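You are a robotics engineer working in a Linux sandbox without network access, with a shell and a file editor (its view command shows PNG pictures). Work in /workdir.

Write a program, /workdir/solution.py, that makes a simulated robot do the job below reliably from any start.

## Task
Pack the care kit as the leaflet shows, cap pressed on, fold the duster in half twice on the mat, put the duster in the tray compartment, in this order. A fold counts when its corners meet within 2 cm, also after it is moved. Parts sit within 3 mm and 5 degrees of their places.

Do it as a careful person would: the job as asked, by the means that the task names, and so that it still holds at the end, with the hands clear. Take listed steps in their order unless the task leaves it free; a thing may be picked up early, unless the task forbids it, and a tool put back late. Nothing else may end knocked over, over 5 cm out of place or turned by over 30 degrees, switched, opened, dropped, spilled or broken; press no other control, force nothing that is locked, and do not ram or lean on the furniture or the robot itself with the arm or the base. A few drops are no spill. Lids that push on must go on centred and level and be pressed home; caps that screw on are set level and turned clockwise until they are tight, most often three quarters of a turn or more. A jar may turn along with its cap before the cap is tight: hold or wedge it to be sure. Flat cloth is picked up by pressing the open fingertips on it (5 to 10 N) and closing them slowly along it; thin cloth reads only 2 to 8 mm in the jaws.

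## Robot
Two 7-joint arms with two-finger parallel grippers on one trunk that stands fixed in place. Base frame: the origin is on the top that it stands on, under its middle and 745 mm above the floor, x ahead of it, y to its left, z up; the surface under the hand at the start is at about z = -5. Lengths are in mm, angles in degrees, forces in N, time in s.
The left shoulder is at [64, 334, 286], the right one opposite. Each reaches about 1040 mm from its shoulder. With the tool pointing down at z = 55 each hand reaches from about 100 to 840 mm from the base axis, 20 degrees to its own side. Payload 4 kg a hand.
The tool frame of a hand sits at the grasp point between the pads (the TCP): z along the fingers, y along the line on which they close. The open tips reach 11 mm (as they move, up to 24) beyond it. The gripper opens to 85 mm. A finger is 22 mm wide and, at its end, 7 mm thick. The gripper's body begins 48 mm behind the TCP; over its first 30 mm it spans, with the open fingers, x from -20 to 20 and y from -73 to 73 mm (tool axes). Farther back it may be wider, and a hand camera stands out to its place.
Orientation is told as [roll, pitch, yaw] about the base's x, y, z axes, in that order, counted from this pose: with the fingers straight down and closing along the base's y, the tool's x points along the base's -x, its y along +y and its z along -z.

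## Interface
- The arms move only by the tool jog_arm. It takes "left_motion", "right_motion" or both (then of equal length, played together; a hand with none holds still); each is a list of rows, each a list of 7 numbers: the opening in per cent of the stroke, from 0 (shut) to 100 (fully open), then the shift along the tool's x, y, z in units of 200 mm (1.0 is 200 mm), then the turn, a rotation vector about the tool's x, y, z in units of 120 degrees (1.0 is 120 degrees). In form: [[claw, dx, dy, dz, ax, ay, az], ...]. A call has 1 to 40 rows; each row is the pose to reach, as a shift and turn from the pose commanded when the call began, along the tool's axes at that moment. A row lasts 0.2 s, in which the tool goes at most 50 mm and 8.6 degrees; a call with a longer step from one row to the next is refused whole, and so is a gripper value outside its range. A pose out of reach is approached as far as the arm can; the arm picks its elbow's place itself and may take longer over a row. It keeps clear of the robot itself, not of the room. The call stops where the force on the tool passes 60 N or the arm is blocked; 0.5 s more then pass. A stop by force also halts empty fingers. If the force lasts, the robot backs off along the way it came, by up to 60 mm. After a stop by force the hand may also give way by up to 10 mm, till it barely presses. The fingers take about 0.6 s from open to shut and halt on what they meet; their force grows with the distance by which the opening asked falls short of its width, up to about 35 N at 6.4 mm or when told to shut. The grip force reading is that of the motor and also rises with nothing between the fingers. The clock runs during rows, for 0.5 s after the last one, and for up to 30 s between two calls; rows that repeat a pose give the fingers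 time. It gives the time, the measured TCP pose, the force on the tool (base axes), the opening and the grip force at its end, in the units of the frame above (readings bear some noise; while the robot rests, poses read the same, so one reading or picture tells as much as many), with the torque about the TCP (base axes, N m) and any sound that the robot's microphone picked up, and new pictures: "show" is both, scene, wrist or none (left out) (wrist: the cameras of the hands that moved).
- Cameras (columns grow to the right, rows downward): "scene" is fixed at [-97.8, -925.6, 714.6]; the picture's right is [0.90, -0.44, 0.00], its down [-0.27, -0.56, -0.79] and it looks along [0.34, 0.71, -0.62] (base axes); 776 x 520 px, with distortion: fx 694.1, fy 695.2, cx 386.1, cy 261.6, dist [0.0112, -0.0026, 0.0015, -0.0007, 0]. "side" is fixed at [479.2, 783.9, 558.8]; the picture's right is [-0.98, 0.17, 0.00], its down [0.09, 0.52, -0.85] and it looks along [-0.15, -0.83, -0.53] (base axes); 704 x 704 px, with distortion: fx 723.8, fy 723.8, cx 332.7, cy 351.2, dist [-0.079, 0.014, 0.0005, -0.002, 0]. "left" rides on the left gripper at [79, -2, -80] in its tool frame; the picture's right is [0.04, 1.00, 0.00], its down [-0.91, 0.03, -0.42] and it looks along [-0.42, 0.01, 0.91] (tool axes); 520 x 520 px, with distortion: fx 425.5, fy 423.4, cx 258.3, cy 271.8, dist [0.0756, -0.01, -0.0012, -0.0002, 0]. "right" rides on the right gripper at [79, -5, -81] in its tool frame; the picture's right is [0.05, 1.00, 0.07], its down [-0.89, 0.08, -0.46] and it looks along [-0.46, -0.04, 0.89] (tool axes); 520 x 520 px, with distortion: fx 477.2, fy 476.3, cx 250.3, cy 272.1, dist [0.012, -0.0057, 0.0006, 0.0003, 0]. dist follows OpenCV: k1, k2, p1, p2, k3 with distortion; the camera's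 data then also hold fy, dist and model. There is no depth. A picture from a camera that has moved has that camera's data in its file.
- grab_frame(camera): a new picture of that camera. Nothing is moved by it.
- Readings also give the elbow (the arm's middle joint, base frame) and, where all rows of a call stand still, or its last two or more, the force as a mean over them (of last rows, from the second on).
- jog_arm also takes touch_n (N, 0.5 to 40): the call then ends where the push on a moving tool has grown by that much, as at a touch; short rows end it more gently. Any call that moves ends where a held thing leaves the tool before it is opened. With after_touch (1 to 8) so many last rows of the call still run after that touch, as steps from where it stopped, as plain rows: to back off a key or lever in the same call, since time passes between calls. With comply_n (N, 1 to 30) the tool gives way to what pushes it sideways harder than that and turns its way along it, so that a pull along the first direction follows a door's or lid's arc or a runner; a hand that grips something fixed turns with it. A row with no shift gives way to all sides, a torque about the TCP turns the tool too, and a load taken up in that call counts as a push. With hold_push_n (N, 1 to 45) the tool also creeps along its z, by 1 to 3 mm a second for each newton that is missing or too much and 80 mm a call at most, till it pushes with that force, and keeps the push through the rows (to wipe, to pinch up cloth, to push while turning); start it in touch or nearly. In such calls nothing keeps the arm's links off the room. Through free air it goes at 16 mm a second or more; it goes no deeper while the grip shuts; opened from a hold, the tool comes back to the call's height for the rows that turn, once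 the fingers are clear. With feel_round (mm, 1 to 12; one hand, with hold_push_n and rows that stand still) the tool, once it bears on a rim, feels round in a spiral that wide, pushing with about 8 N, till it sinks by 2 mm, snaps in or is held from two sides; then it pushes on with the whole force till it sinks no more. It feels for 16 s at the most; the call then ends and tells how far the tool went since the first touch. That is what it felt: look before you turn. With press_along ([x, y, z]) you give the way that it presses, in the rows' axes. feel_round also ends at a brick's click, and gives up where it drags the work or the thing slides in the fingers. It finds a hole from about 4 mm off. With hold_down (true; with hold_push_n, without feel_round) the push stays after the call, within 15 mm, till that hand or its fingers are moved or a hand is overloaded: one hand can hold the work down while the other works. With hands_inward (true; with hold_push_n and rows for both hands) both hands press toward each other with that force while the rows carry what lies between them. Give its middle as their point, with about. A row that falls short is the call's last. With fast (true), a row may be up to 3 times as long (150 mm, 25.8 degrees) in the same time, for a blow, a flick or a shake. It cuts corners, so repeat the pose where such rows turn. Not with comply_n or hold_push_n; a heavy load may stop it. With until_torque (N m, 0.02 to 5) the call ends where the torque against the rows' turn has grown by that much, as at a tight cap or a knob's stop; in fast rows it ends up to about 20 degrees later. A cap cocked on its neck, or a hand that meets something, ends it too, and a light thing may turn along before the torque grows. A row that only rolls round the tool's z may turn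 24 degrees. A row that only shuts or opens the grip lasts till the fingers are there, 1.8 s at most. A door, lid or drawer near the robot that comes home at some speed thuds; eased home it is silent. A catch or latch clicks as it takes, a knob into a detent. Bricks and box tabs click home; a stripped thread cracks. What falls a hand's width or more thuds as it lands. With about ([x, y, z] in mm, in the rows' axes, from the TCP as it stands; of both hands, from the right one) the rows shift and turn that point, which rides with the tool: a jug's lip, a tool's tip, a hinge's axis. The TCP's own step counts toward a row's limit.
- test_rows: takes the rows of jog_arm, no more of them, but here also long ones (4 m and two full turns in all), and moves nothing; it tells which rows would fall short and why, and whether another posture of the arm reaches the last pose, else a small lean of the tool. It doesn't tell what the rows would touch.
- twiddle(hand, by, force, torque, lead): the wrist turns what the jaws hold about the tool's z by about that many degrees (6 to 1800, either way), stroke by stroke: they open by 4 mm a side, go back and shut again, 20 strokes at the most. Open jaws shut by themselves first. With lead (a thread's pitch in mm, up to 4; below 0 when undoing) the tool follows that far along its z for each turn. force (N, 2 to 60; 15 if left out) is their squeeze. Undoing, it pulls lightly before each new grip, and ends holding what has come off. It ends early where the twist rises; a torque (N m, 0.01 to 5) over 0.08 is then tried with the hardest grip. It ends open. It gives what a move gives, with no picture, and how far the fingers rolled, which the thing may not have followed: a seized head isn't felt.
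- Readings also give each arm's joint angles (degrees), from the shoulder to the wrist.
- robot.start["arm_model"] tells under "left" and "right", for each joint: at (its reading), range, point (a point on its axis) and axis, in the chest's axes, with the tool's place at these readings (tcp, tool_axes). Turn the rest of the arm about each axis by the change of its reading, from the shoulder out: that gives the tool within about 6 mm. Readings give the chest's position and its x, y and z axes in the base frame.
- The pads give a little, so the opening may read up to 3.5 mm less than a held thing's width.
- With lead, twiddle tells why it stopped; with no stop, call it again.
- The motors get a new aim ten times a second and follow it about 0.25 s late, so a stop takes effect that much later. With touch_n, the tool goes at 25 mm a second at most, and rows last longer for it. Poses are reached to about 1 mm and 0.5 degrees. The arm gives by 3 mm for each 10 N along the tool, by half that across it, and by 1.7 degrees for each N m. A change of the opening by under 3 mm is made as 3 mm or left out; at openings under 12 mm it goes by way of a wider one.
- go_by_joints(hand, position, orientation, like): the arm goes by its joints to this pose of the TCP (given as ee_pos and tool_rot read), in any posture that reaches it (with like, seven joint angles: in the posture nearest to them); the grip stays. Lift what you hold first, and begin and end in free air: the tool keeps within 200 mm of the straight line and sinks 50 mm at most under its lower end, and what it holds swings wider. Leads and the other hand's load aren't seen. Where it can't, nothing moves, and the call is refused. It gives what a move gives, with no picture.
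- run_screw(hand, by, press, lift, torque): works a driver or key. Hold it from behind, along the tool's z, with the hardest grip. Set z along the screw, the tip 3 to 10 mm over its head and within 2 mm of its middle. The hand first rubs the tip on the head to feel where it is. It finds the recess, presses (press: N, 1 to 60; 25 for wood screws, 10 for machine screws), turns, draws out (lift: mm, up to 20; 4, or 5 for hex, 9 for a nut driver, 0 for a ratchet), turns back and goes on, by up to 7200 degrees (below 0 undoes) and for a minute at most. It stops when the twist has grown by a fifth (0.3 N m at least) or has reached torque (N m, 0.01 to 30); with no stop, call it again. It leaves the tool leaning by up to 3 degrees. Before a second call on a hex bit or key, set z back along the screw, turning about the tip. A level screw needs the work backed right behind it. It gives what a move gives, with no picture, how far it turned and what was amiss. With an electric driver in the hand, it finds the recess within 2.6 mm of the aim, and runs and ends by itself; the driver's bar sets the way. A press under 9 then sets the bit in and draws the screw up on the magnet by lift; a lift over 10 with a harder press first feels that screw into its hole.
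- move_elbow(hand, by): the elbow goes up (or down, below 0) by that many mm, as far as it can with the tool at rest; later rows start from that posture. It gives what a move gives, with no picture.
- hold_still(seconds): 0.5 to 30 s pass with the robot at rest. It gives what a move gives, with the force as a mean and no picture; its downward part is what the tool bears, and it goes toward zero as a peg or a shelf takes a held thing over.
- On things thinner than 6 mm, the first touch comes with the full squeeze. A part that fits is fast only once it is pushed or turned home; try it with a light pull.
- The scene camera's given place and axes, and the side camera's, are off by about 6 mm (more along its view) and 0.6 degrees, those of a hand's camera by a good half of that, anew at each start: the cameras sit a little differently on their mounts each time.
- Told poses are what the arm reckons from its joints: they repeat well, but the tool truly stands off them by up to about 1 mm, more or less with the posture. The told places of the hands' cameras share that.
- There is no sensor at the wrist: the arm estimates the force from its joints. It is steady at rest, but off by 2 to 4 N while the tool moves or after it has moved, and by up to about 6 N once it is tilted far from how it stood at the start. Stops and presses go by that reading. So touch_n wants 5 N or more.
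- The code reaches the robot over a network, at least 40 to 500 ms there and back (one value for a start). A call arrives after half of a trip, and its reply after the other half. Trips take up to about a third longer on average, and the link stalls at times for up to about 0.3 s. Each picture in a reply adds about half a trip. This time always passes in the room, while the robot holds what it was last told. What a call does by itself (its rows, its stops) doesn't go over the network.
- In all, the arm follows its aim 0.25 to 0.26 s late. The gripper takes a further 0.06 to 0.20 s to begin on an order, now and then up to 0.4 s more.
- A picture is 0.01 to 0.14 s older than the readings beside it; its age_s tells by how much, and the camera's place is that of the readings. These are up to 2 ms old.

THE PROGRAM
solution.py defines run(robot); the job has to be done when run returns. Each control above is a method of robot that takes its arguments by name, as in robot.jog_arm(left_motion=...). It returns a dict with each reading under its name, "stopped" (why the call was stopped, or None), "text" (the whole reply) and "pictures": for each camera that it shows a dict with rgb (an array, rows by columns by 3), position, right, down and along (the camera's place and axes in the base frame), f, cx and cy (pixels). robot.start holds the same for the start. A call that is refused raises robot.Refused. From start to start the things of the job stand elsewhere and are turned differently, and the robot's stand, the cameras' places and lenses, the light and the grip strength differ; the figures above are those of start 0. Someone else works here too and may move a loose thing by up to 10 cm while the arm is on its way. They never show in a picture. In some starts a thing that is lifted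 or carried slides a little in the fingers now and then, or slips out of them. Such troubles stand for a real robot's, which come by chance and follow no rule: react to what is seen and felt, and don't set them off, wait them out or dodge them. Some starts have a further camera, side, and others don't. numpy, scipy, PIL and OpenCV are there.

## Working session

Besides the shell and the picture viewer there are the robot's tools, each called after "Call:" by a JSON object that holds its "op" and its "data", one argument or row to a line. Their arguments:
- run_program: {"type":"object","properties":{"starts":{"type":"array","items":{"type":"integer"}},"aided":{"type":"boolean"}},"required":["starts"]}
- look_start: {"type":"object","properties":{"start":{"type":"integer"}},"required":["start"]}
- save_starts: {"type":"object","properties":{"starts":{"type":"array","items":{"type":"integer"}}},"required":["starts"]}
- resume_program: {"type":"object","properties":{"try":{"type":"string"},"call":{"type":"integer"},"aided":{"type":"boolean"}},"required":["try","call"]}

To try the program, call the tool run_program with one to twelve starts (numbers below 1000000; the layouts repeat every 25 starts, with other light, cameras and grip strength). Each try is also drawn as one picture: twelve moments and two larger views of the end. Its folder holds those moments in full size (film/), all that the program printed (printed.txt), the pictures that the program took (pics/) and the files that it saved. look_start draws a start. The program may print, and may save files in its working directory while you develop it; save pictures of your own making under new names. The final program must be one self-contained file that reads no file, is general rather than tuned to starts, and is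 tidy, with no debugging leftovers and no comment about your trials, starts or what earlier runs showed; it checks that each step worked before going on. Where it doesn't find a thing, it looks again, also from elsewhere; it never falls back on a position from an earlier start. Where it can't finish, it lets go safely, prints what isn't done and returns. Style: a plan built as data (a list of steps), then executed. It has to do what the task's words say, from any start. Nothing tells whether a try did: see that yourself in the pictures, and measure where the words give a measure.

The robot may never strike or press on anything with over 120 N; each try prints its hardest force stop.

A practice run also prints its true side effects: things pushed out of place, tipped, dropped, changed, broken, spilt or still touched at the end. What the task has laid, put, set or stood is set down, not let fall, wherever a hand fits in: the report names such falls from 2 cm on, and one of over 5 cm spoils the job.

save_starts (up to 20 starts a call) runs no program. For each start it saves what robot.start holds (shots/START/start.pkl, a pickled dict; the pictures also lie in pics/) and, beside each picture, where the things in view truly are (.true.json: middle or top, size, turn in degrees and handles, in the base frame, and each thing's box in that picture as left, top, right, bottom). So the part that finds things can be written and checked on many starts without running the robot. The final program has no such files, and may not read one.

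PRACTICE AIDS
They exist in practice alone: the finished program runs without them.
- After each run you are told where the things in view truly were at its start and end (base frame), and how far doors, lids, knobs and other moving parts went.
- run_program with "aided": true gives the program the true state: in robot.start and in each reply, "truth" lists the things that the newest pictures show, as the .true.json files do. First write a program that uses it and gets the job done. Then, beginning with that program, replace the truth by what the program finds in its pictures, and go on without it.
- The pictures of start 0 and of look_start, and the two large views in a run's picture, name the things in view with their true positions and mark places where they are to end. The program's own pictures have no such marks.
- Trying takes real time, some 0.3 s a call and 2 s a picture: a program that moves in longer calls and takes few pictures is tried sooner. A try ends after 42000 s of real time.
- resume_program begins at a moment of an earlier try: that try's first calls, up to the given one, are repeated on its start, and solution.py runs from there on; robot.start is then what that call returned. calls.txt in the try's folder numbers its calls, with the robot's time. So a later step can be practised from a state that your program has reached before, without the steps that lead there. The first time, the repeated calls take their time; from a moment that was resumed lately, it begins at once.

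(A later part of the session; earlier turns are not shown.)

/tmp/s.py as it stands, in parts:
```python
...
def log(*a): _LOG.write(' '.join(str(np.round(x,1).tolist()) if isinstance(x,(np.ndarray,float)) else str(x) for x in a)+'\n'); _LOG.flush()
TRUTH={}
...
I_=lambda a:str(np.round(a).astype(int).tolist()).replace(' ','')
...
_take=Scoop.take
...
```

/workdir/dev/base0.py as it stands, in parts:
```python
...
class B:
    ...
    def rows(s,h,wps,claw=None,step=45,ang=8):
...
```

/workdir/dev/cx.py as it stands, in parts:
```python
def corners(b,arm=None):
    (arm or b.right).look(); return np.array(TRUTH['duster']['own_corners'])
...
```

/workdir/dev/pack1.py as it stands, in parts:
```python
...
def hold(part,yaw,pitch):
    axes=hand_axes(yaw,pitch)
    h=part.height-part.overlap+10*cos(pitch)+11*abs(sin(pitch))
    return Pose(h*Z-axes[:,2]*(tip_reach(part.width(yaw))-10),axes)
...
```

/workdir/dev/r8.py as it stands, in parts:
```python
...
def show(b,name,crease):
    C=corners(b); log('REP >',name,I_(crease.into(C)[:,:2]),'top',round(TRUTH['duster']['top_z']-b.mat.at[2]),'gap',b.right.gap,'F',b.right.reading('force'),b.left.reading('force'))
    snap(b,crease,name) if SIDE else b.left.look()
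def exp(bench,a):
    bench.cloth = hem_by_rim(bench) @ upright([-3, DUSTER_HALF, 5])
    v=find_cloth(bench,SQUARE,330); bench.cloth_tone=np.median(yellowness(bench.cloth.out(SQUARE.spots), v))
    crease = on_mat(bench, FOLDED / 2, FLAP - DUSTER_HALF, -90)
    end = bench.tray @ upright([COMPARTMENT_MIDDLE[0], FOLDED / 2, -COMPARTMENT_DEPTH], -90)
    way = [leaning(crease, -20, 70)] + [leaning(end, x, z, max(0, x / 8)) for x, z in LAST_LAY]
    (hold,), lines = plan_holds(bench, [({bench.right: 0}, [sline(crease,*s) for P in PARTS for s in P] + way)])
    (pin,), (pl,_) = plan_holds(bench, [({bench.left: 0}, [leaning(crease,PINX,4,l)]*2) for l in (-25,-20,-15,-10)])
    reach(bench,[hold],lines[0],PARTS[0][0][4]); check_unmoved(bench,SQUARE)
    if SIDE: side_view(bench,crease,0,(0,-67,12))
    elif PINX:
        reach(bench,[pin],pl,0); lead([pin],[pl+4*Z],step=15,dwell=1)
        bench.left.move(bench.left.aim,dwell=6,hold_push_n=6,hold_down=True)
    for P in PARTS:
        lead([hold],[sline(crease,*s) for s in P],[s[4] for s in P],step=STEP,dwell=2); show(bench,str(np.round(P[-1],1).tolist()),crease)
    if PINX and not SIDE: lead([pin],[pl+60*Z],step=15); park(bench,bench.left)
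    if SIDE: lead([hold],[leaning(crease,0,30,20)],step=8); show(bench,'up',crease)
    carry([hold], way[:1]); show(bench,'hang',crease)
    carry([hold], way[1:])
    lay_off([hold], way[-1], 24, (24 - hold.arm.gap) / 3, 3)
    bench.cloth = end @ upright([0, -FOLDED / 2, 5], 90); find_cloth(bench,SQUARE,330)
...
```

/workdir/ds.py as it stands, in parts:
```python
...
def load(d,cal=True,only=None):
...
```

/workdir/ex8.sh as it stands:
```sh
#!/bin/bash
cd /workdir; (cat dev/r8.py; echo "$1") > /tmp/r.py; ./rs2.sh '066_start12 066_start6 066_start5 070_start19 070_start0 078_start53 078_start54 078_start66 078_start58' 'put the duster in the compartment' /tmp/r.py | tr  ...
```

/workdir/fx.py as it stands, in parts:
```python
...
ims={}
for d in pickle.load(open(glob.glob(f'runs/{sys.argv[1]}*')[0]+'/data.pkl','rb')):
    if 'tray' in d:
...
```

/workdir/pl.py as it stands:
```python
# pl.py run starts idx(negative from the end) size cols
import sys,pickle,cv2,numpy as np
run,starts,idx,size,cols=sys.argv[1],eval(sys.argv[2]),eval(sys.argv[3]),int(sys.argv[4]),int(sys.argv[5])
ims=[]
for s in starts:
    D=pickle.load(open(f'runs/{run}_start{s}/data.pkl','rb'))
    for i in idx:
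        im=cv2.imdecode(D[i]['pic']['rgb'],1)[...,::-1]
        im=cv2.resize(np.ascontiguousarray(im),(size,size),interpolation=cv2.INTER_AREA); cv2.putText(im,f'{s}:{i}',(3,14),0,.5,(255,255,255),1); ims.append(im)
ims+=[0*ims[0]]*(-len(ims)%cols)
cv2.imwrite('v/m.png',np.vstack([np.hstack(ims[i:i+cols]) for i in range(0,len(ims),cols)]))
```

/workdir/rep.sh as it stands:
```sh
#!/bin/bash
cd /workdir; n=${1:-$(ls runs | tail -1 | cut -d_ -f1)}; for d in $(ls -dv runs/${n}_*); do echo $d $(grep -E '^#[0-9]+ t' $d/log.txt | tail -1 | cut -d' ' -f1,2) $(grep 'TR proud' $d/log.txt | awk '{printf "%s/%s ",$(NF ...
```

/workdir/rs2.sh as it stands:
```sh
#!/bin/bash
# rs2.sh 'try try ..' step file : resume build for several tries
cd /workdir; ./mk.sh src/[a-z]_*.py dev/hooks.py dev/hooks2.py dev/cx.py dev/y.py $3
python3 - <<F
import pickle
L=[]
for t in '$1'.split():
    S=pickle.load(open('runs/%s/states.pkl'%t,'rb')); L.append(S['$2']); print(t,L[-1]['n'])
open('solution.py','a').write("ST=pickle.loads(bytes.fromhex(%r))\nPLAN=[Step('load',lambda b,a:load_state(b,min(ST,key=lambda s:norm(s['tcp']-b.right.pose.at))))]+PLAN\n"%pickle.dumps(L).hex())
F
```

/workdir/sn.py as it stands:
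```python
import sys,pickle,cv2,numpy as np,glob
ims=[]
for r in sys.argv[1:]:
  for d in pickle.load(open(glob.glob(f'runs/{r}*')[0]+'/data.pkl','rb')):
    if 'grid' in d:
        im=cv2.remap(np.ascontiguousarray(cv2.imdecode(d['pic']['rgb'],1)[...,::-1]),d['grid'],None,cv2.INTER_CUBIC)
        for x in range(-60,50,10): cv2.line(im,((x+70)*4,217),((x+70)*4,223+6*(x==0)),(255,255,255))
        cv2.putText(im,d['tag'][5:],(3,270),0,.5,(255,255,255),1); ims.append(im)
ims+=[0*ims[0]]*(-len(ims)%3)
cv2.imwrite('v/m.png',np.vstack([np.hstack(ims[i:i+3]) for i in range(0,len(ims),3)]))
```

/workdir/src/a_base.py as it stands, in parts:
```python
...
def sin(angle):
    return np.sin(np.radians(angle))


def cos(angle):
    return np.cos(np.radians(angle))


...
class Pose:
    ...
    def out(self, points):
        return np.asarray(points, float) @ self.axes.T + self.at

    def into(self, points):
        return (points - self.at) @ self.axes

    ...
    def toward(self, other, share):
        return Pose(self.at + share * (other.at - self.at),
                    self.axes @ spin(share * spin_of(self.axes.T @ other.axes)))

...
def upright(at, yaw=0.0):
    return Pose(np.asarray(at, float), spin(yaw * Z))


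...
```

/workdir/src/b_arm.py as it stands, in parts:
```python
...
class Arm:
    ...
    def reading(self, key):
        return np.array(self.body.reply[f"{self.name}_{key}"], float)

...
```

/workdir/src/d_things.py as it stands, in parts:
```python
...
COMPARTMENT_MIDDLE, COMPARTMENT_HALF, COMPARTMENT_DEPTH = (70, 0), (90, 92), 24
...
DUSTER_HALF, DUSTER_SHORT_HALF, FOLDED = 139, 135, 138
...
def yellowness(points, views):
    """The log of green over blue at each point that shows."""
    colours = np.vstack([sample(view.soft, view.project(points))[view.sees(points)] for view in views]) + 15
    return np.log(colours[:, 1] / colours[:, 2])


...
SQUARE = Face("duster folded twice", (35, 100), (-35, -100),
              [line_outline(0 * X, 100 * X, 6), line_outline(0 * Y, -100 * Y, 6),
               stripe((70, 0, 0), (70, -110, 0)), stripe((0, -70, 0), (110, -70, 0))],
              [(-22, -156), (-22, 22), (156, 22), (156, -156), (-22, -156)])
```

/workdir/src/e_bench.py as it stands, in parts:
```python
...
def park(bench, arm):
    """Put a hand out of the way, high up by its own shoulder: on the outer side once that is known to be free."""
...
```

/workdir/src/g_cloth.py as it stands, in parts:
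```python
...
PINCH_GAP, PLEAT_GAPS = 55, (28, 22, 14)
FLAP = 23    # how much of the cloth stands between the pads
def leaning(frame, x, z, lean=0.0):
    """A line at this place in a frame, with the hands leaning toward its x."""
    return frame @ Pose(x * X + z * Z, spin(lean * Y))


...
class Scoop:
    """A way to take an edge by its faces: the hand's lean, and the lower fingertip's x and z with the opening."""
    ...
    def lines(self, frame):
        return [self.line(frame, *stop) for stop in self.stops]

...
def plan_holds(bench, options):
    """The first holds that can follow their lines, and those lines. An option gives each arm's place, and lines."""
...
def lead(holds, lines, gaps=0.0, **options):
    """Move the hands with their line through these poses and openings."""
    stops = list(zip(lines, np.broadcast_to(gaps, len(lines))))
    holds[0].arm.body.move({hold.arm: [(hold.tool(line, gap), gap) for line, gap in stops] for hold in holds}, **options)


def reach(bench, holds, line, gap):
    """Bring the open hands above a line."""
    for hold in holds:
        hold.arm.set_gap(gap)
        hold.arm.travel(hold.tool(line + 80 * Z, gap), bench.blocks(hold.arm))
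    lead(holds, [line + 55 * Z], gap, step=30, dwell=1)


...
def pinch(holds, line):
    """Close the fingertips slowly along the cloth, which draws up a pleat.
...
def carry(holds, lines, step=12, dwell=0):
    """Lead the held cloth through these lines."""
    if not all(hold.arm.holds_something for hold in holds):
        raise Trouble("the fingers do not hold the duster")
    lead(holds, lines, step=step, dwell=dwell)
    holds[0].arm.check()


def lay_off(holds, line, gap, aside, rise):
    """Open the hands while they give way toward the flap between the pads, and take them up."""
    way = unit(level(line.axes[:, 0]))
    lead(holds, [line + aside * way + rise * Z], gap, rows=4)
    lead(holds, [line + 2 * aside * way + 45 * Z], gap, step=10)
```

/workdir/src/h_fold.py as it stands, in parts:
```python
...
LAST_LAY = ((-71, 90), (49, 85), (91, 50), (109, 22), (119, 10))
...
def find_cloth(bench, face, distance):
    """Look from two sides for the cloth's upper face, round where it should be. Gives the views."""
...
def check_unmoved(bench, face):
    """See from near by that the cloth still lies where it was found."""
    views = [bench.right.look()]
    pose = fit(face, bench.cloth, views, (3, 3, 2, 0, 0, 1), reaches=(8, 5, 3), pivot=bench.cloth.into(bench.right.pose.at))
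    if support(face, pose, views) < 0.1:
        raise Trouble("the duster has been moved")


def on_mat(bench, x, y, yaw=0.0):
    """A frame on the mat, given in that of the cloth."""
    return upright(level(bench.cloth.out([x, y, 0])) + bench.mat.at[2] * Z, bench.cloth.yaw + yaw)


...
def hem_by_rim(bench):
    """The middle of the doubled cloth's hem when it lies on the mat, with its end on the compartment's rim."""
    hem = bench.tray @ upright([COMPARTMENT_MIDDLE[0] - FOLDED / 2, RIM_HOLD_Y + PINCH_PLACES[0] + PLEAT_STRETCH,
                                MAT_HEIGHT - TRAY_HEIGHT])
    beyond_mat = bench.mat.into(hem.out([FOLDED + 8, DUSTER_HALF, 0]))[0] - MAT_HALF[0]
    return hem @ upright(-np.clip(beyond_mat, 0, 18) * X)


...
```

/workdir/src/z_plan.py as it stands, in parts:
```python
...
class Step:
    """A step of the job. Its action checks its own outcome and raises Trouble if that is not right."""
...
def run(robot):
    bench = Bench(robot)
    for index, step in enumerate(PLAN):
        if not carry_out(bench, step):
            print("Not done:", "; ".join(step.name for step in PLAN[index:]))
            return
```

```bash
cd /workdir; ./rep.sh "" 130; rm v/m.png; python3 sn.py 082
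```

```text
runs/082_start12 #58 t307.0
> twice 7 [[-1,2],[4,-2],[3,-4],[-1,-3]] d [-1,0] s0.67 y1.09/-0.28
> side -25 -240 70 0 140
> 20.2
> [30.0, 0.0, -0.5, 1.8, 80.0] [[-118,-70],[-114,-65],[-112,-66],[-113,-70]] top 13 gap 80.3 F [-0.6, 0.7, 5.1] [0.2, -0.5, 0.
> [18.0, 0.0, -0.5, 2.1, 68.0] [[-118,-70],[-114,-65],[-110,-65],[-113,-70]] top 14 gap 68.8 F [2.5, -1.1, 3.3] [0.2, -0.5, 0.
> [6.0, 0.0, -0.5, 2.6, 56.0] [[-118,-70],[-115,-65],[-110,-65],[-113,-70]] top 18 gap 56.4 F [1.9, -2.1, 3.7] [0.2, -0.5, 0.4
> [-6.0, 0.0, -0.5, 3.3, 44.0] [[-118,-70],[-114,-65],[-108,-65],[-113,-70]] top 26 gap 43.6 F [2.0, -1.3, 3.5] [0.2, -0.5, 0.
> [-18.0, 0.0, -0.5, 4.5, 32.0] [[-118,-70],[-115,-65],[-108,-67],[-113,-70]] top 32 gap 31.2 F [2.7, -2.0, 3.0] [0.2, -0.5, 0
> [-30.0, 0.0, -0.5, 5.7, 20.0] [[-126,-69],[-123,-63],[-113,-64],[-117,-71]] top 33 gap 19.6 F [2.3, -2.0, 3.8] [0.2, -0.4, 0
> [-46.0, 0.0, 3.0, 5.7, 0.0] [[-143,-67],[-139,-62],[-121,-65],[-128,-71]] top 33 gap 9.2 F [1.3, -1.0, 0.6] [0.1, -0.4, 0.4]
> up [[-80,-70],[-80,-63],[-57,-71],[-83,-68]] top 60 gap 4.8 F [0.4, 1.0, -0.4] [0.1, -0.5, 0.4]
> hang [[-79,-71],[-70,-63],[-50,-71],[-81,-69]] top 102 gap 5.2 F [0.7, 0.0, -1.1] [0.1, -0.5, 0.5]
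> twice 33 [[-1,2],[8,-6],[-2,-27],[3,6]] d [-3,-26] s0.43 y1.10/0.28
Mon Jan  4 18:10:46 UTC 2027
```

View /workdir/v/m.png

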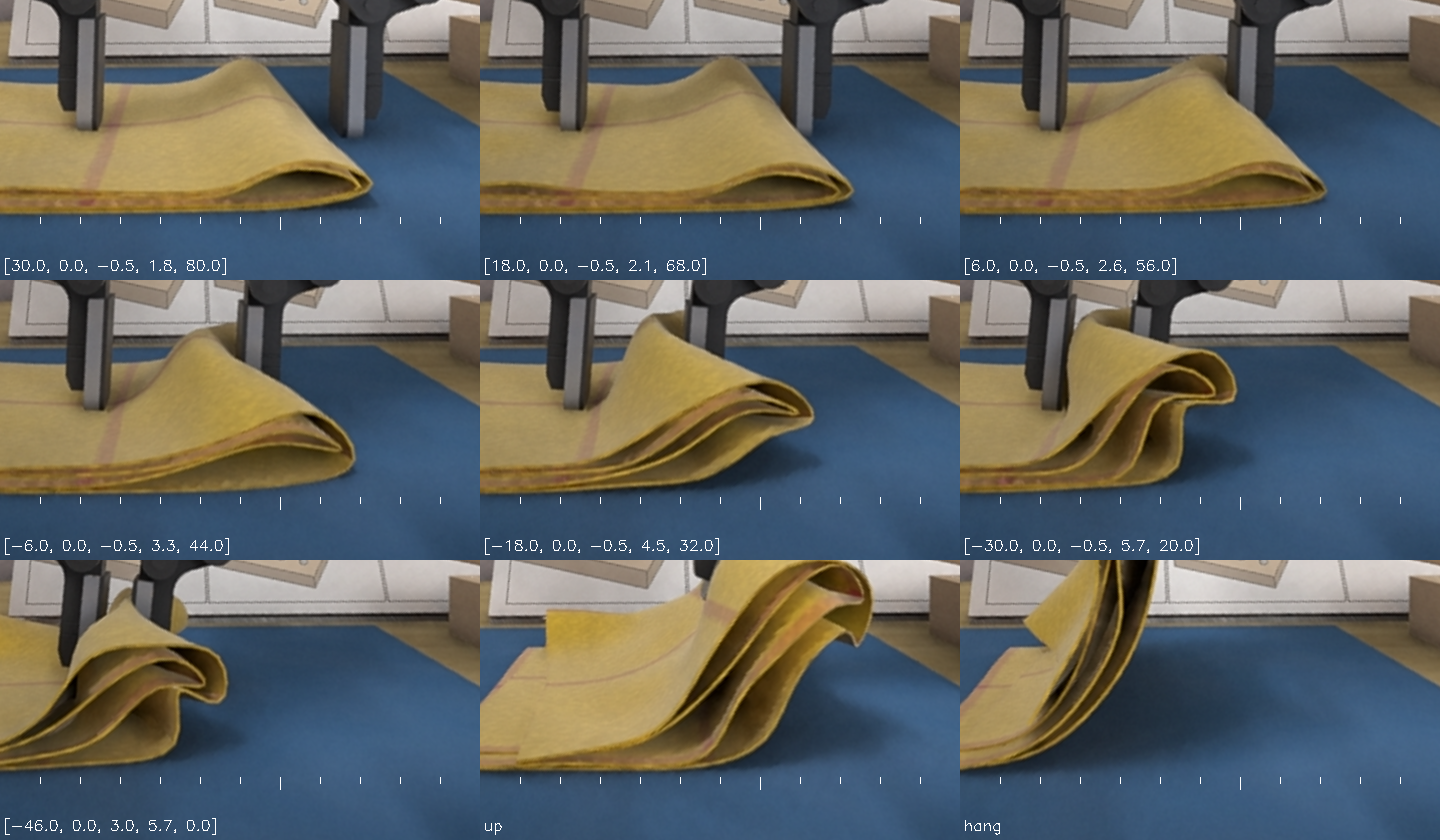

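```bash
cd /workdir; sed -i "s/,'F',b.right.reading('force'),b.left.reading('force'))/)/; s/show(bench,str(np.round(P\[-1\],1).tolist()),crease)/show(bench,I_(P[-1]),crease)/" dev/r8.py; ./ex8.sh 'STEP=7.5; PARTS=[[(38,0,10,20,56),(34,0,2.4,20,56),(5,0,2.4,20,56)],[(5,0,z,20,g) for z,g in np.linspace((2.4,56),(6.4,0),9)[1:]]]' >/dev/null
```

```text
(no output)
```

Call:
{"op": "resume_program", "data": {
  "try": "070_start19",
  "call": 77,
  "aided": true
}}

```text
start 19: the program ran to its end; ended at 276 s after 41 calls; force stops 0; side effects: none; picture: runs/083_start19/film.png
truly, at the start (base frame, mm): small wax tin middle [415.0, -424.0, 5.0], turned 115.0 degrees; cork block middle [595.0, -327.0, 8.0], turned -140.0 degrees; oil bottle middle [173.0, -186.0, 33.0], turned -149.0 degrees; wax brush middle [275.0, -368.0, 40.0], turned -87.0 degrees; beech wax stick middle [425.0, -359.0, 25.0], turned -87.0 degrees; walnut wax stick middle [325.0, -365.0, 25.0], turned -87.0 degrees; white wax stick middle [375.0, -362.0, 25.0], turned -87.0 degrees; bottle cap middle [131.0, -292.0, 0.0], turned 50.0 degrees; duster middle [356.0, 205.0, -4.0], its own corners [[196.0, 313.0, -5.0], [244.0, 47.0, -5.0], [517.0, 96.0, -5.0], [469.0, 363.0, -5.0]], 99% lying open; mat top [366.0, 188.0, -6.0], turned -87.0 degrees; tray compartment top [460.0, -106.0, -3.0], turned -86.0 degrees; leaflet middle [669.0, -18.0, 124.0], turned -87.0 degrees; wooden tray middle [390.0, -112.0, 6.0], turned -86.0 degrees
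truly, at the end (base frame, mm): small wax tin middle [415.0, -424.0, 5.0], turned 115.0 degrees; cork block middle [595.0, -327.0, 8.0], turned -140.0 degrees; oil bottle middle [173.0, -186.0, 33.0], turned -149.0 degrees; wax brush middle [275.0, -368.0, 40.0], turned -87.0 degrees; beech wax stick middle [425.0, -359.0, 25.0], turned -87.0 degrees; walnut wax stick middle [325.0, -365.0, 25.0], turned -87.0 degrees; white wax stick middle [375.0, -362.0, 25.0], turned -87.0 degrees; bottle cap middle [131.0, -292.0, 0.0], turned 50.0 degrees; duster middle [465.0, -95.0, 2.0], its own corners [[393.0, -21.0, -1.0], [415.0, -32.0, 1.0], [402.0, -52.0, 0.0], [397.0, -21.0, -2.0]], 28% lying open; mat top [366.0, 188.0, -6.0], turned -87.0 degrees; tray compartment top [460.0, -106.0, -3.0], turned -86.0 degrees; wooden tray middle [390.0, -112.0, 6.0], turned -86.0 degrees; leaflet middle [669.0, -18.0, 124.0], turned -87.0 degrees
```

Call:
{"op": "resume_program", "data": {
  "try": "078_start66",
  "call": 456,
  "aided": true
}}

```text
start 66: the program ran to its end; ended at 850 s after 41 calls; force stops 0; side effects: none; picture: runs/084_start66/film.png
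truly, at the start (base frame, mm): small wax tin middle [210.0, -667.0, 11.0], turned 131.0 degrees; cork block middle [379.0, -515.0, 14.0], turned 151.0 degrees; oil bottle middle [508.0, -544.0, 39.0], turned -63.0 degrees; wax brush middle [237.0, -578.0, 46.0], turned -91.0 degrees; beech wax stick middle [337.0, -580.0, 31.0], turned -91.0 degrees; walnut wax stick middle [387.0, -580.0, 31.0], turned -91.0 degrees; white wax stick middle [287.0, -579.0, 31.0], turned -91.0 degrees; bottle cap middle [109.0, -485.0, 5.0], turned 130.0 degrees; duster middle [362.0, -45.0, 1.0], its own corners [[204.0, 66.0, 0.0], [246.0, -201.0, 0.0], [520.0, -158.0, 0.0], [478.0, 110.0, 0.0]], 99% lying open; mat top [368.0, -30.0, 0.0], turned -91.0 degrees; tray compartment top [430.0, -341.0, 3.0], turned -91.0 degrees; leaflet middle [652.0, -207.0, 129.0], turned -92.0 degrees
truly, at the end (base frame, mm): small wax tin middle [295.0, -279.0, 27.0], turned -150.0 degrees; cork block middle [304.0, -342.0, 26.0], turned 89.0 degrees; oil bottle middle [299.0, -405.0, 45.0], turned -93.0 degrees; wax brush middle [231.0, -269.0, 48.0], turned -1.0 degrees; beech wax stick middle [231.0, -315.0, 33.0], turned -51.0 degrees; walnut wax stick middle [229.0, -361.0, 33.0], turned -61.0 degrees; white wax stick middle [230.0, -407.0, 33.0], turned -80.0 degrees; bottle cap middle [299.0, -405.0, 83.0], turned 179.0 degrees; duster middle [425.0, -340.0, 6.0], its own corners [[357.0, -272.0, 4.0], [361.0, -271.0, 6.0], [354.0, -293.0, 6.0], [359.0, -280.0, 3.0]], 28% lying open; mat top [368.0, -30.0, 0.0], turned -91.0 degrees; tray compartment top [430.0, -341.0, 3.0], turned -91.0 degrees; wooden tray middle [360.0, -340.0, 12.0], turned -91.0 degrees; leaflet middle [652.0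, -207.0, 129.0], turned -92.0 degrees
```

```bash
cd /workdir; ./rep.sh 083 130; ./rep.sh 084 130
```

```text
runs/083_start19 #40 t275.5
> twice 13 [[0,-2],[-1,1],[1,-5],[10,-3]] d [1,2] s0.72 y0.87/-0.43
> [5,0,2,20,56] [[-114,-69],[-117,-70],[-112,-67],[-113,-59]] top 16 gap 56.0
> [5,0,6,20,0] [[-114,-69],[-116,-70],[-105,-68],[-113,-59]] top 27 gap 2.8
> hang [[-114,-65],[-114,-50],[-100,-54],[-112,-59]] top 82 gap 1.6
> twice 32 [[-1,1],[20,-11],[6,-30],[3,1]] d [11,20] s0.51 y0.87/0.20
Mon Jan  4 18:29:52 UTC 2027
runs/084_start66 #40 t850.0
> twice 11 [[0,1],[1,1],[3,-5],[4,-9]] d [6,7] s0.63 y0.64/-0.26
> [5,0,2,20,56] [[-117,-69],[-117,-68],[-112,-65],[-107,-65]] top 26 gap 55.8
> [5,0,6,20,0] [[-117,-69],[-117,-68],[-101,-66],[-107,-65]] top 33 gap 2.7
> hang [[-106,-70],[-106,-68],[-86,-71],[-97,-65]] top 93 gap 2.7
> twice 23 [[5,18],[9,19],[0,-2],[6,10]] d [-8,-20] s0.48 y0.64/0.25
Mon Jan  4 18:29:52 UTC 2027
```

```bash
cd /workdir; python3 pl.py 083 '(19,)' '(-8,-7,-6,-5,-4,-1)' 300 6; cp v/m.png v/a.png; python3 pl.py 084 '(66,)' '(-8,-7,-6,-5,-4,-1)' 300 6; python3 -c "
import cv2,numpy as np; cv2.imwrite('v/m.png',np.vstack([cv2.imread('v/a.png'),cv2.imread('v/m.png')]))"
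```

```text
(no output)
```

View /workdir/v/m.png

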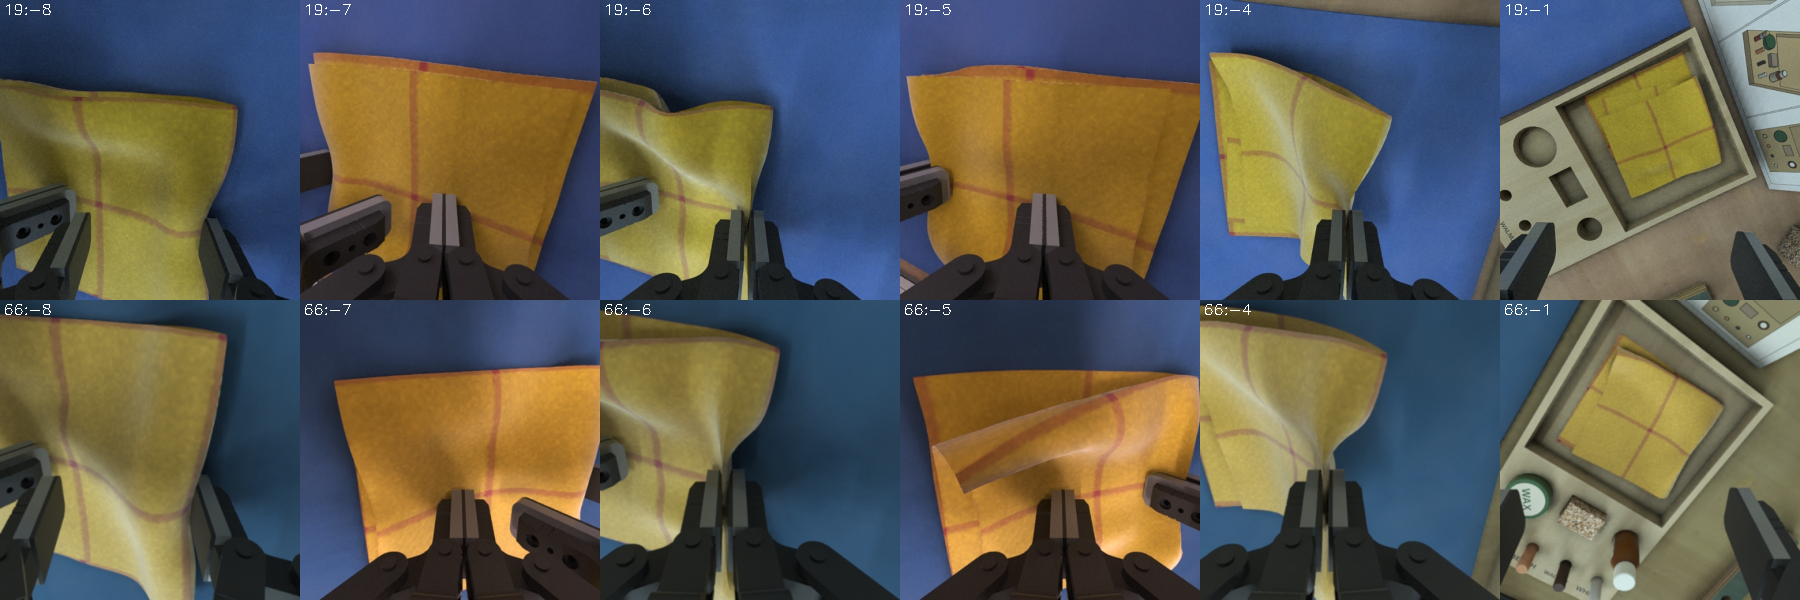

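```bash
cd /workdir; cat > dev/r9.py <<'F'
def show(b,name,crease):
    C=corners(b); log('REP >',name,I_(crease.into(C)[:,:2]),'top',round(TRUTH['duster']['top_z']-b.mat.at[2]),'gap',b.right.gap)
def exp(bench,a):
    bench.cloth = hem_by_rim(bench) @ upright([-3, DUSTER_HALF, 5])
    v=find_cloth(bench,SQUARE,330); bench.cloth_tone=np.median(yellowness(bench.cloth.out(SQUARE.spots), v))
    crease = on_mat(bench, FOLDED / 2, FLAP - DUSTER_HALF, -90)
    end = bench.tray @ upright([COMPARTMENT_MIDDLE[0], FOLDED / 2, -COMPARTMENT_DEPTH], -90)
    way = [leaning(crease, PX, PZ), leaning(crease, -10, 60)] + [leaning(end, x+PX, z) for x, z in LAY]
    way = [l@upright(0*Z,90) for l in way]
    (hold,), lines = plan_holds(bench, [({bench.right: 0}, way)])
    reach(bench,[hold],lines[0],PINCH_GAP); check_unmoved(bench,SQUARE)
    pinch([hold],lines[0]); show(bench,'pinch yaw %d'%hold.yaw,crease)
    carry([hold], way[1:2]); show(bench,'hang',crease)
    carry([hold], way[2:]); show(bench,'laid',end)
    lay_off([hold], way[-1], 45, 0, 3)
    bench.cloth = end @ upright([0, -FOLDED / 2, 5], 90); find_cloth(bench,SQUARE,330)
PLAN=[Step('exp',exp,(),1)]
PX=9; PZ=1; LAY=LAST_LAY
F
sed 's/r8/r9/' ex8.sh > ex9.sh; chmod +x ex9.sh; ./ex9.sh '' >/dev/null
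```

```text
(no output)
```

Call:
{"op": "resume_program", "data": {
  "try": "070_start19",
  "call": 77,
  "aided": true
}}

```text
start 19: the program ran to its end; ended at 269 s after 35 calls; force stops 0; side effects: none; picture: runs/085_start19/film.png
truly, at the start (base frame, mm): small wax tin middle [415.0, -424.0, 5.0], turned 115.0 degrees; cork block middle [595.0, -327.0, 8.0], turned -140.0 degrees; oil bottle middle [173.0, -186.0, 33.0], turned -149.0 degrees; wax brush middle [275.0, -368.0, 40.0], turned -87.0 degrees; beech wax stick middle [425.0, -359.0, 25.0], turned -87.0 degrees; walnut wax stick middle [325.0, -365.0, 25.0], turned -87.0 degrees; white wax stick middle [375.0, -362.0, 25.0], turned -87.0 degrees; bottle cap middle [131.0, -292.0, 0.0], turned 50.0 degrees; duster middle [356.0, 205.0, -4.0], its own corners [[196.0, 313.0, -5.0], [244.0, 47.0, -5.0], [517.0, 96.0, -5.0], [469.0, 363.0, -5.0]], 99% lying open; mat top [366.0, 188.0, -6.0], turned -87.0 degrees; tray compartment top [460.0, -106.0, -3.0], turned -86.0 degrees; leaflet middle [669.0, -18.0, 124.0], turned -87.0 degrees; wooden tray middle [390.0, -112.0, 6.0], turned -86.0 degrees
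truly, at the end (base frame, mm): small wax tin middle [415.0, -424.0, 5.0], turned 115.0 degrees; cork block middle [595.0, -327.0, 8.0], turned -140.0 degrees; oil bottle middle [173.0, -186.0, 33.0], turned -149.0 degrees; wax brush middle [275.0, -368.0, 40.0], turned -87.0 degrees; beech wax stick middle [425.0, -359.0, 25.0], turned -87.0 degrees; walnut wax stick middle [325.0, -365.0, 25.0], turned -87.0 degrees; white wax stick middle [375.0, -362.0, 25.0], turned -87.0 degrees; bottle cap middle [131.0, -292.0, 0.0], turned 50.0 degrees; duster middle [463.0, -108.0, 2.0], its own corners [[412.0, -28.0, -1.0], [410.0, -26.0, 0.0], [455.0, -53.0, 5.0], [415.0, -34.0, -2.0]], 27% lying open; mat top [366.0, 188.0, -6.0], turned -87.0 degrees; tray compartment top [460.0, -106.0, -3.0], turned -86.0 degrees; wooden tray middle [390.0, -112.0, 6.0], turned -86.0 degrees; leaflet middle [669.0, -18.0, 124.0], turned -87.0 degrees
```

Call:
{"op": "resume_program", "data": {
  "try": "078_start66",
  "call": 456,
  "aided": true
}}

```text
start 66: the program ran to its end; ended at 846 s after 35 calls; force stops 0; side effects: none; picture: runs/086_start66/film.png
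truly, at the start (base frame, mm): small wax tin middle [210.0, -667.0, 11.0], turned 131.0 degrees; cork block middle [379.0, -515.0, 14.0], turned 151.0 degrees; oil bottle middle [508.0, -544.0, 39.0], turned -63.0 degrees; wax brush middle [237.0, -578.0, 46.0], turned -91.0 degrees; beech wax stick middle [337.0, -580.0, 31.0], turned -91.0 degrees; walnut wax stick middle [387.0, -580.0, 31.0], turned -91.0 degrees; white wax stick middle [287.0, -579.0, 31.0], turned -91.0 degrees; bottle cap middle [109.0, -485.0, 5.0], turned 130.0 degrees; duster middle [362.0, -45.0, 1.0], its own corners [[204.0, 66.0, 0.0], [246.0, -201.0, 0.0], [520.0, -158.0, 0.0], [478.0, 110.0, 0.0]], 99% lying open; mat top [368.0, -30.0, 0.0], turned -91.0 degrees; tray compartment top [430.0, -341.0, 3.0], turned -91.0 degrees; leaflet middle [652.0, -207.0, 129.0], turned -92.0 degrees
truly, at the end (base frame, mm): small wax tin middle [295.0, -279.0, 27.0], turned -150.0 degrees; cork block middle [304.0, -342.0, 26.0], turned 89.0 degrees; oil bottle middle [299.0, -405.0, 45.0], turned -93.0 degrees; wax brush middle [231.0, -269.0, 48.0], turned -1.0 degrees; beech wax stick middle [231.0, -315.0, 33.0], turned -51.0 degrees; walnut wax stick middle [229.0, -361.0, 33.0], turned -61.0 degrees; white wax stick middle [230.0, -407.0, 33.0], turned -80.0 degrees; bottle cap middle [299.0, -405.0, 83.0], turned 179.0 degrees; duster middle [422.0, -341.0, 8.0], its own corners [[371.0, -258.0, 3.0], [370.0, -257.0, 6.0], [379.0, -299.0, 7.0], [367.0, -276.0, 3.0]], 27% lying open; mat top [368.0, -30.0, 0.0], turned -91.0 degrees; tray compartment top [430.0, -341.0, 3.0], turned -91.0 degrees; wooden tray middle [360.0, -340.0, 12.0], turned -91.0 degrees; leaflet middle [652.0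, -207.0, 129.0], turned -92.0 degrees
```

```bash
cd /workdir; cat > pm.py <<'F'
# pm.py 'idx' size run run..
import sys,pickle,cv2,numpy as np,glob
idx,size=eval(sys.argv[1]),int(sys.argv[2]); rows=[]
for r in sys.argv[3:]:
  for d in sorted(glob.glob(f'runs/{r}*')):
    D=pickle.load(open(d+'/data.pkl','rb')); ims=[]
    for i in idx:
        im=cv2.imdecode(D[max(i,-len(D))]['pic']['rgb'],1)[...,::-1]
        im=cv2.resize(np.ascontiguousarray(im),(size,size),interpolation=cv2.INTER_AREA); cv2.putText(im,f'{d[14:]}:{i}',(3,14),0,.5,(255,255,255),1); ims.append(im)
    rows.append(np.hstack(ims))
cv2.imwrite('v/m.png',np.vstack(rows))
F
./rep.sh 085 130; ./rep.sh 086 130; python3 pm.py '(-5,-4,-3,-1)' 300 085 086
```

```text
runs/085_start19 #34 t269.0
> twice 13 [[1,-2],[-1,1],[1,-5],[10,-3]] d [1,2] s0.72 y0.87/-0.42
> pinch yaw 90 [[-114,-68],[-116,-70],[-97,-54],[-113,-59]] top 40 gap 6.4
> hang [[-116,-66],[-118,-68],[-103,-41],[-113,-59]] top 69 gap 2.0
> laid [[-12,-42],[-14,-43],[15,1],[-7,-38]] top 35 gap 2.0
> twice 53 [[1,-1],[-1,0],[48,-18],[5,-6]] d [27,14] s0.56 y0.87/0.22 pinch 6 6.4
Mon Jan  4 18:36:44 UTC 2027
runs/086_start66 #34 t845.7
> twice 11 [[-1,1],[0,1],[3,-5],[4,-9]] d [7,7] s0.66 y0.64/-0.26
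> pinch yaw 90 [[-116,-69],[-116,-68],[-99,-48],[-107,-65]] top 47 gap 4.1
> hang [[-118,-67],[-118,-66],[-81,-59],[-107,-65]] top 71 gap 2.4
> laid [[-13,-60],[-14,-61],[31,-53],[5,-64]] top 31 gap 2.4
> twice 43 [[0,0],[-1,1],[14,-39],[-1,-18]] d [9,13] s0.44 y0.62/0.24 pinch 6 4.1
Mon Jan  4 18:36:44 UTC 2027
```

View /workdir/v/m.png

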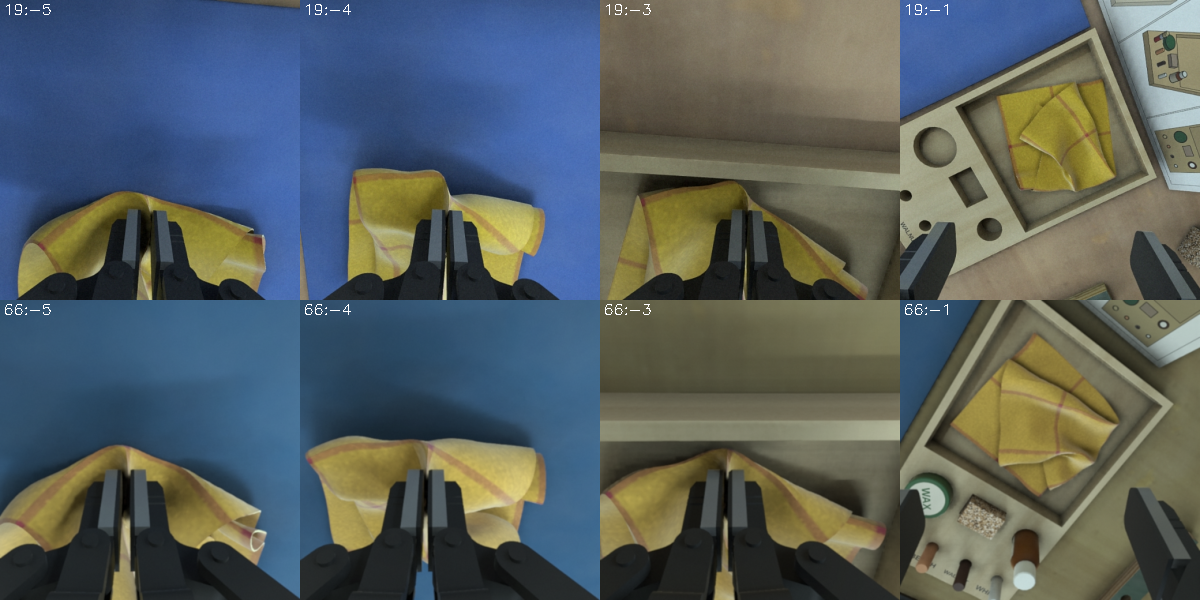

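```bash
cd /workdir; cat >> dev/r8.py <<'F'
def up(xu,zu,g,l=0): return (xu+g*cos(l),0,zu-g*sin(l),l,g)
F
./ex8.sh 'SIDE=True; STEP=4; PARTS=[[up(-35,20,70),up(-35,1.5,70)],[up(-43,1.5,70)],[up(-50,1.5,70)],[up(-58,1.5,70)],[up(-35,1.5,70),up(-35,20,70),up(-8,20,45),up(-8,1.5,45)],[up(-13,1.5,45)],[up(-18,1.5,45)],[up(-18,1.5,g) for g in (40,35,30,25,20)],[up(-13,1.5,14),up(-9,3,8),up(-5,4,0)]]' >/dev/null
```

```text
(no output)
```

Call:
{"op": "resume_program", "data": {
  "try": "070_start19",
  "call": 77,
  "aided": true
}}

```text
start 19: the program ran to its end; ended at 311 s after 62 calls; force stops 0; side effects: none; picture: runs/087_start19/film.png
truly, at the start (base frame, mm): small wax tin middle [415.0, -424.0, 5.0], turned 115.0 degrees; cork block middle [595.0, -327.0, 8.0], turned -140.0 degrees; oil bottle middle [173.0, -186.0, 33.0], turned -149.0 degrees; wax brush middle [275.0, -368.0, 40.0], turned -87.0 degrees; beech wax stick middle [425.0, -359.0, 25.0], turned -87.0 degrees; walnut wax stick middle [325.0, -365.0, 25.0], turned -87.0 degrees; white wax stick middle [375.0, -362.0, 25.0], turned -87.0 degrees; bottle cap middle [131.0, -292.0, 0.0], turned 50.0 degrees; duster middle [356.0, 205.0, -4.0], its own corners [[196.0, 313.0, -5.0], [244.0, 47.0, -5.0], [517.0, 96.0, -5.0], [469.0, 363.0, -5.0]], 99% lying open; mat top [366.0, 188.0, -6.0], turned -87.0 degrees; tray compartment top [460.0, -106.0, -3.0], turned -86.0 degrees; leaflet middle [669.0, -18.0, 124.0], turned -87.0 degrees; wooden tray middle [390.0, -112.0, 6.0], turned -86.0 degrees
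truly, at the end (base frame, mm): small wax tin middle [415.0, -424.0, 5.0], turned 115.0 degrees; cork block middle [595.0, -327.0, 8.0], turned -140.0 degrees; oil bottle middle [173.0, -186.0, 33.0], turned -149.0 degrees; wax brush middle [275.0, -368.0, 40.0], turned -87.0 degrees; beech wax stick middle [425.0, -359.0, 25.0], turned -87.0 degrees; walnut wax stick middle [325.0, -365.0, 25.0], turned -87.0 degrees; white wax stick middle [375.0, -362.0, 25.0], turned -87.0 degrees; bottle cap middle [131.0, -292.0, 0.0], turned 50.0 degrees; duster middle [457.0, -108.0, 1.0], its own corners [[392.0, -41.0, -1.0], [388.0, -41.0, 0.0], [371.0, -82.0, -2.0], [399.0, -43.0, -2.0]], 28% lying open; mat top [366.0, 188.0, -6.0], turned -87.0 degrees; tray compartment top [460.0, -106.0, -3.0], turned -86.0 degrees; wooden tray middle [390.0, -112.0, 6.0], turned -86.0 degrees; leaflet middle [669.0, -18.0, 124.0], turned -87.0 degrees
```

```bash
cd /workdir; ./rep.sh "" 130; rm v/m.png; python3 sn.py 087
```

```text
runs/087_start19 #61 t310.8
> twice 13 [[0,-2],[-1,1],[1,-5],[10,-3]] d [1,2] s0.72 y0.87/-0.43
> side -60 -190 170 70 140
> 14.1
> [35,0,2,0,70] [[-114,-69],[-117,-70],[-111,-68],[-113,-59]] top 16 gap 70.4
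> [27,0,2,0,70] [[-114,-69],[-117,-70],[-113,-68],[-113,-59]] top 15 gap 70.4
> [20,0,2,0,70] [[-114,-69],[-121,-71],[-118,-69],[-113,-59]] top 17 gap 70.4
> [12,0,2,0,70] [[-114,-69],[-129,-71],[-127,-69],[-113,-59]] top 18 gap 70.4
> [37,0,2,0,45] [[-114,-69],[-114,-73],[-110,-71],[-113,-59]] top 16 gap 45.2
> [32,0,2,0,45] [[-114,-69],[-115,-72],[-110,-72],[-113,-59]] top 16 gap 45.2
> [27,0,2,0,45] [[-114,-69],[-115,-73],[-112,-72],[-113,-59]] top 17 gap 45.6
> [2,0,2,0,20] [[-114,-69],[-116,-73],[-114,-72],[-113,-59]] top 27 gap 19.2
> [-5,0,4,0,0] [[-115,-69],[-116,-73],[-95,-83],[-113,-59]] top 34 gap 2.8
> up [[-112,-67],[-113,-71],[-77,-86],[-111,-59]] top 55 gap 2.8
> hang [[-105,-66],[-106,-70],[-65,-83],[-104,-58]] top 92 gap 2.8
> twice 48 [[34,28],[30,29],[0,-3],[39,24]] d [-18,-35] s0.46 y0.87/0.27
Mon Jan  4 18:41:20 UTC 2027
```

View /workdir/v/m.png

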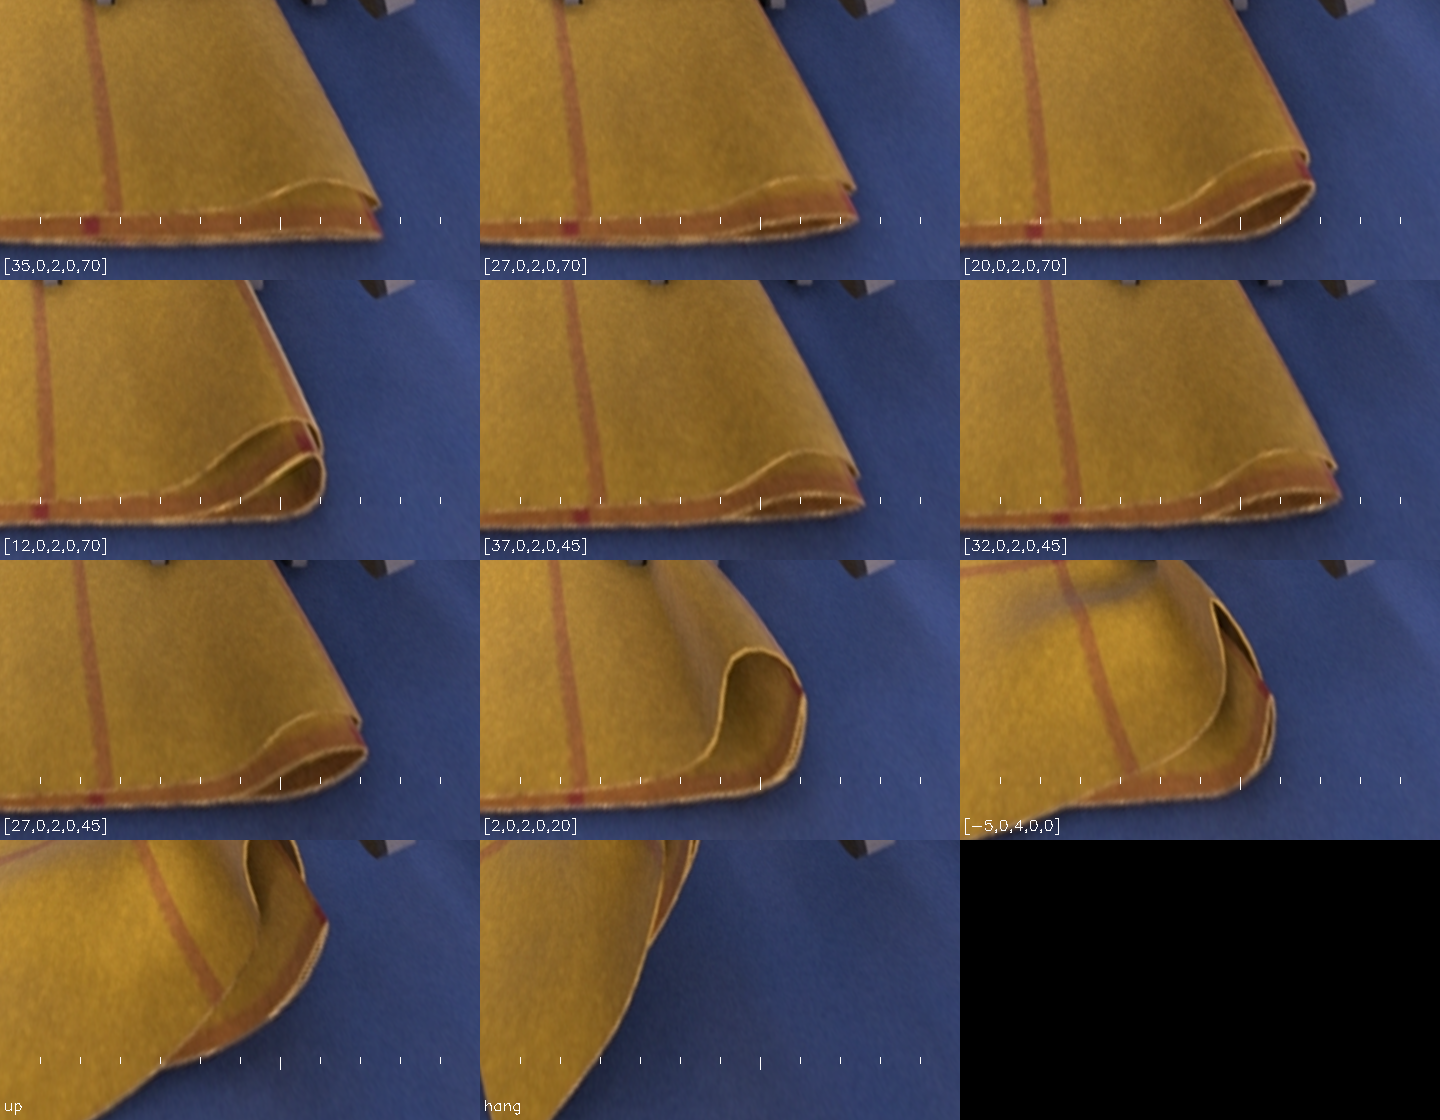

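```bash
cd /workdir; cat > dev/r9.py <<'F'
def show(b,name,crease,left=False):
    C=corners(b); log('REP >',name,I_(crease.into(C)[:,:2]),'top',round(TRUTH['duster']['top_z']-b.mat.at[2]),'gap',b.right.gap,b.right.reading('force')[2],b.left.reading('force')[2])
def exp(bench,a):
    bench.cloth = hem_by_rim(bench) @ upright([-3, DUSTER_HALF, 5])
    v=find_cloth(bench,SQUARE,330); bench.cloth_tone=np.median(yellowness(bench.cloth.out(SQUARE.spots), v))
    crease = on_mat(bench, FOLDED / 2, FLAP - DUSTER_HALF, -90)
    end = bench.tray @ upright([COMPARTMENT_MIDDLE[0], FOLDED / 2, -COMPARTMENT_DEPTH], -90)
    way = [leaning(crease, -20, 70,L0)] + [leaning(end, x+XT, z, max(L0, x / 8)) for x, z in LAY]
    zt=7*sin(LEAN)+.3
    S=Scoop(LEAN,((XT+20,35,G),(XT+10,zt,G),(XT,zt,G),(XT,zt+1,0)))
    (hold,), lines = plan_holds(bench, [({bench.right: 0}, S.lines(crease)+way)])
    (pin,), (pl,pl2) = plan_holds(bench, [({bench.left: 0}, [leaning(crease,x,PZ+7*sin(-l),l) for x in (PINX,PINX-D)]) for l in (-25,-20,-15,-10)])
    reach(bench,[hold],lines[0],G); check_unmoved(bench,SQUARE)
    reach(bench,[pin],pl,0); lead([pin],[pl+10*Z],step=15); lead([pin],[pl],step=3,dwell=1); show(bench,'pin',crease)
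    lead([pin],[pl2],step=5,dwell=1); show(bench,'drag',crease)
    lead([hold],lines[:1],G,step=20); lead([hold],lines[1:3],G,step=5,dwell=1); show(bench,'in',crease)
    lead([pin],[pl2.toward(pl,BACK)],step=5,dwell=1); show(bench,'back',crease)
    _take(Scoop(LEAN,S.stops[2:]),hold,crease); show(bench,'shut',crease)
    lead([pin],[pl+60*Z-20*crease.axes[:,0]],step=15); park(bench,bench.left)
    carry([hold], way[:1]); show(bench,'hang',crease)
    carry([hold], way[1:])
    lay_off([hold], way[-1], 24, (24 - hold.arm.gap) / 3, 3)
    bench.cloth = end @ upright([0, -FOLDED / 2, 5], 90); find_cloth(bench,SQUARE,330)
PLAN=[Step('exp',exp,(),1)]
PINX=-48; PZ=1.5; D=55; XT=-3; LEAN=50; G=38; BACK=1; LAY=LAST_LAY; L0=0
F
./ex9.sh '' >/dev/null
```

```text
(no output)
```

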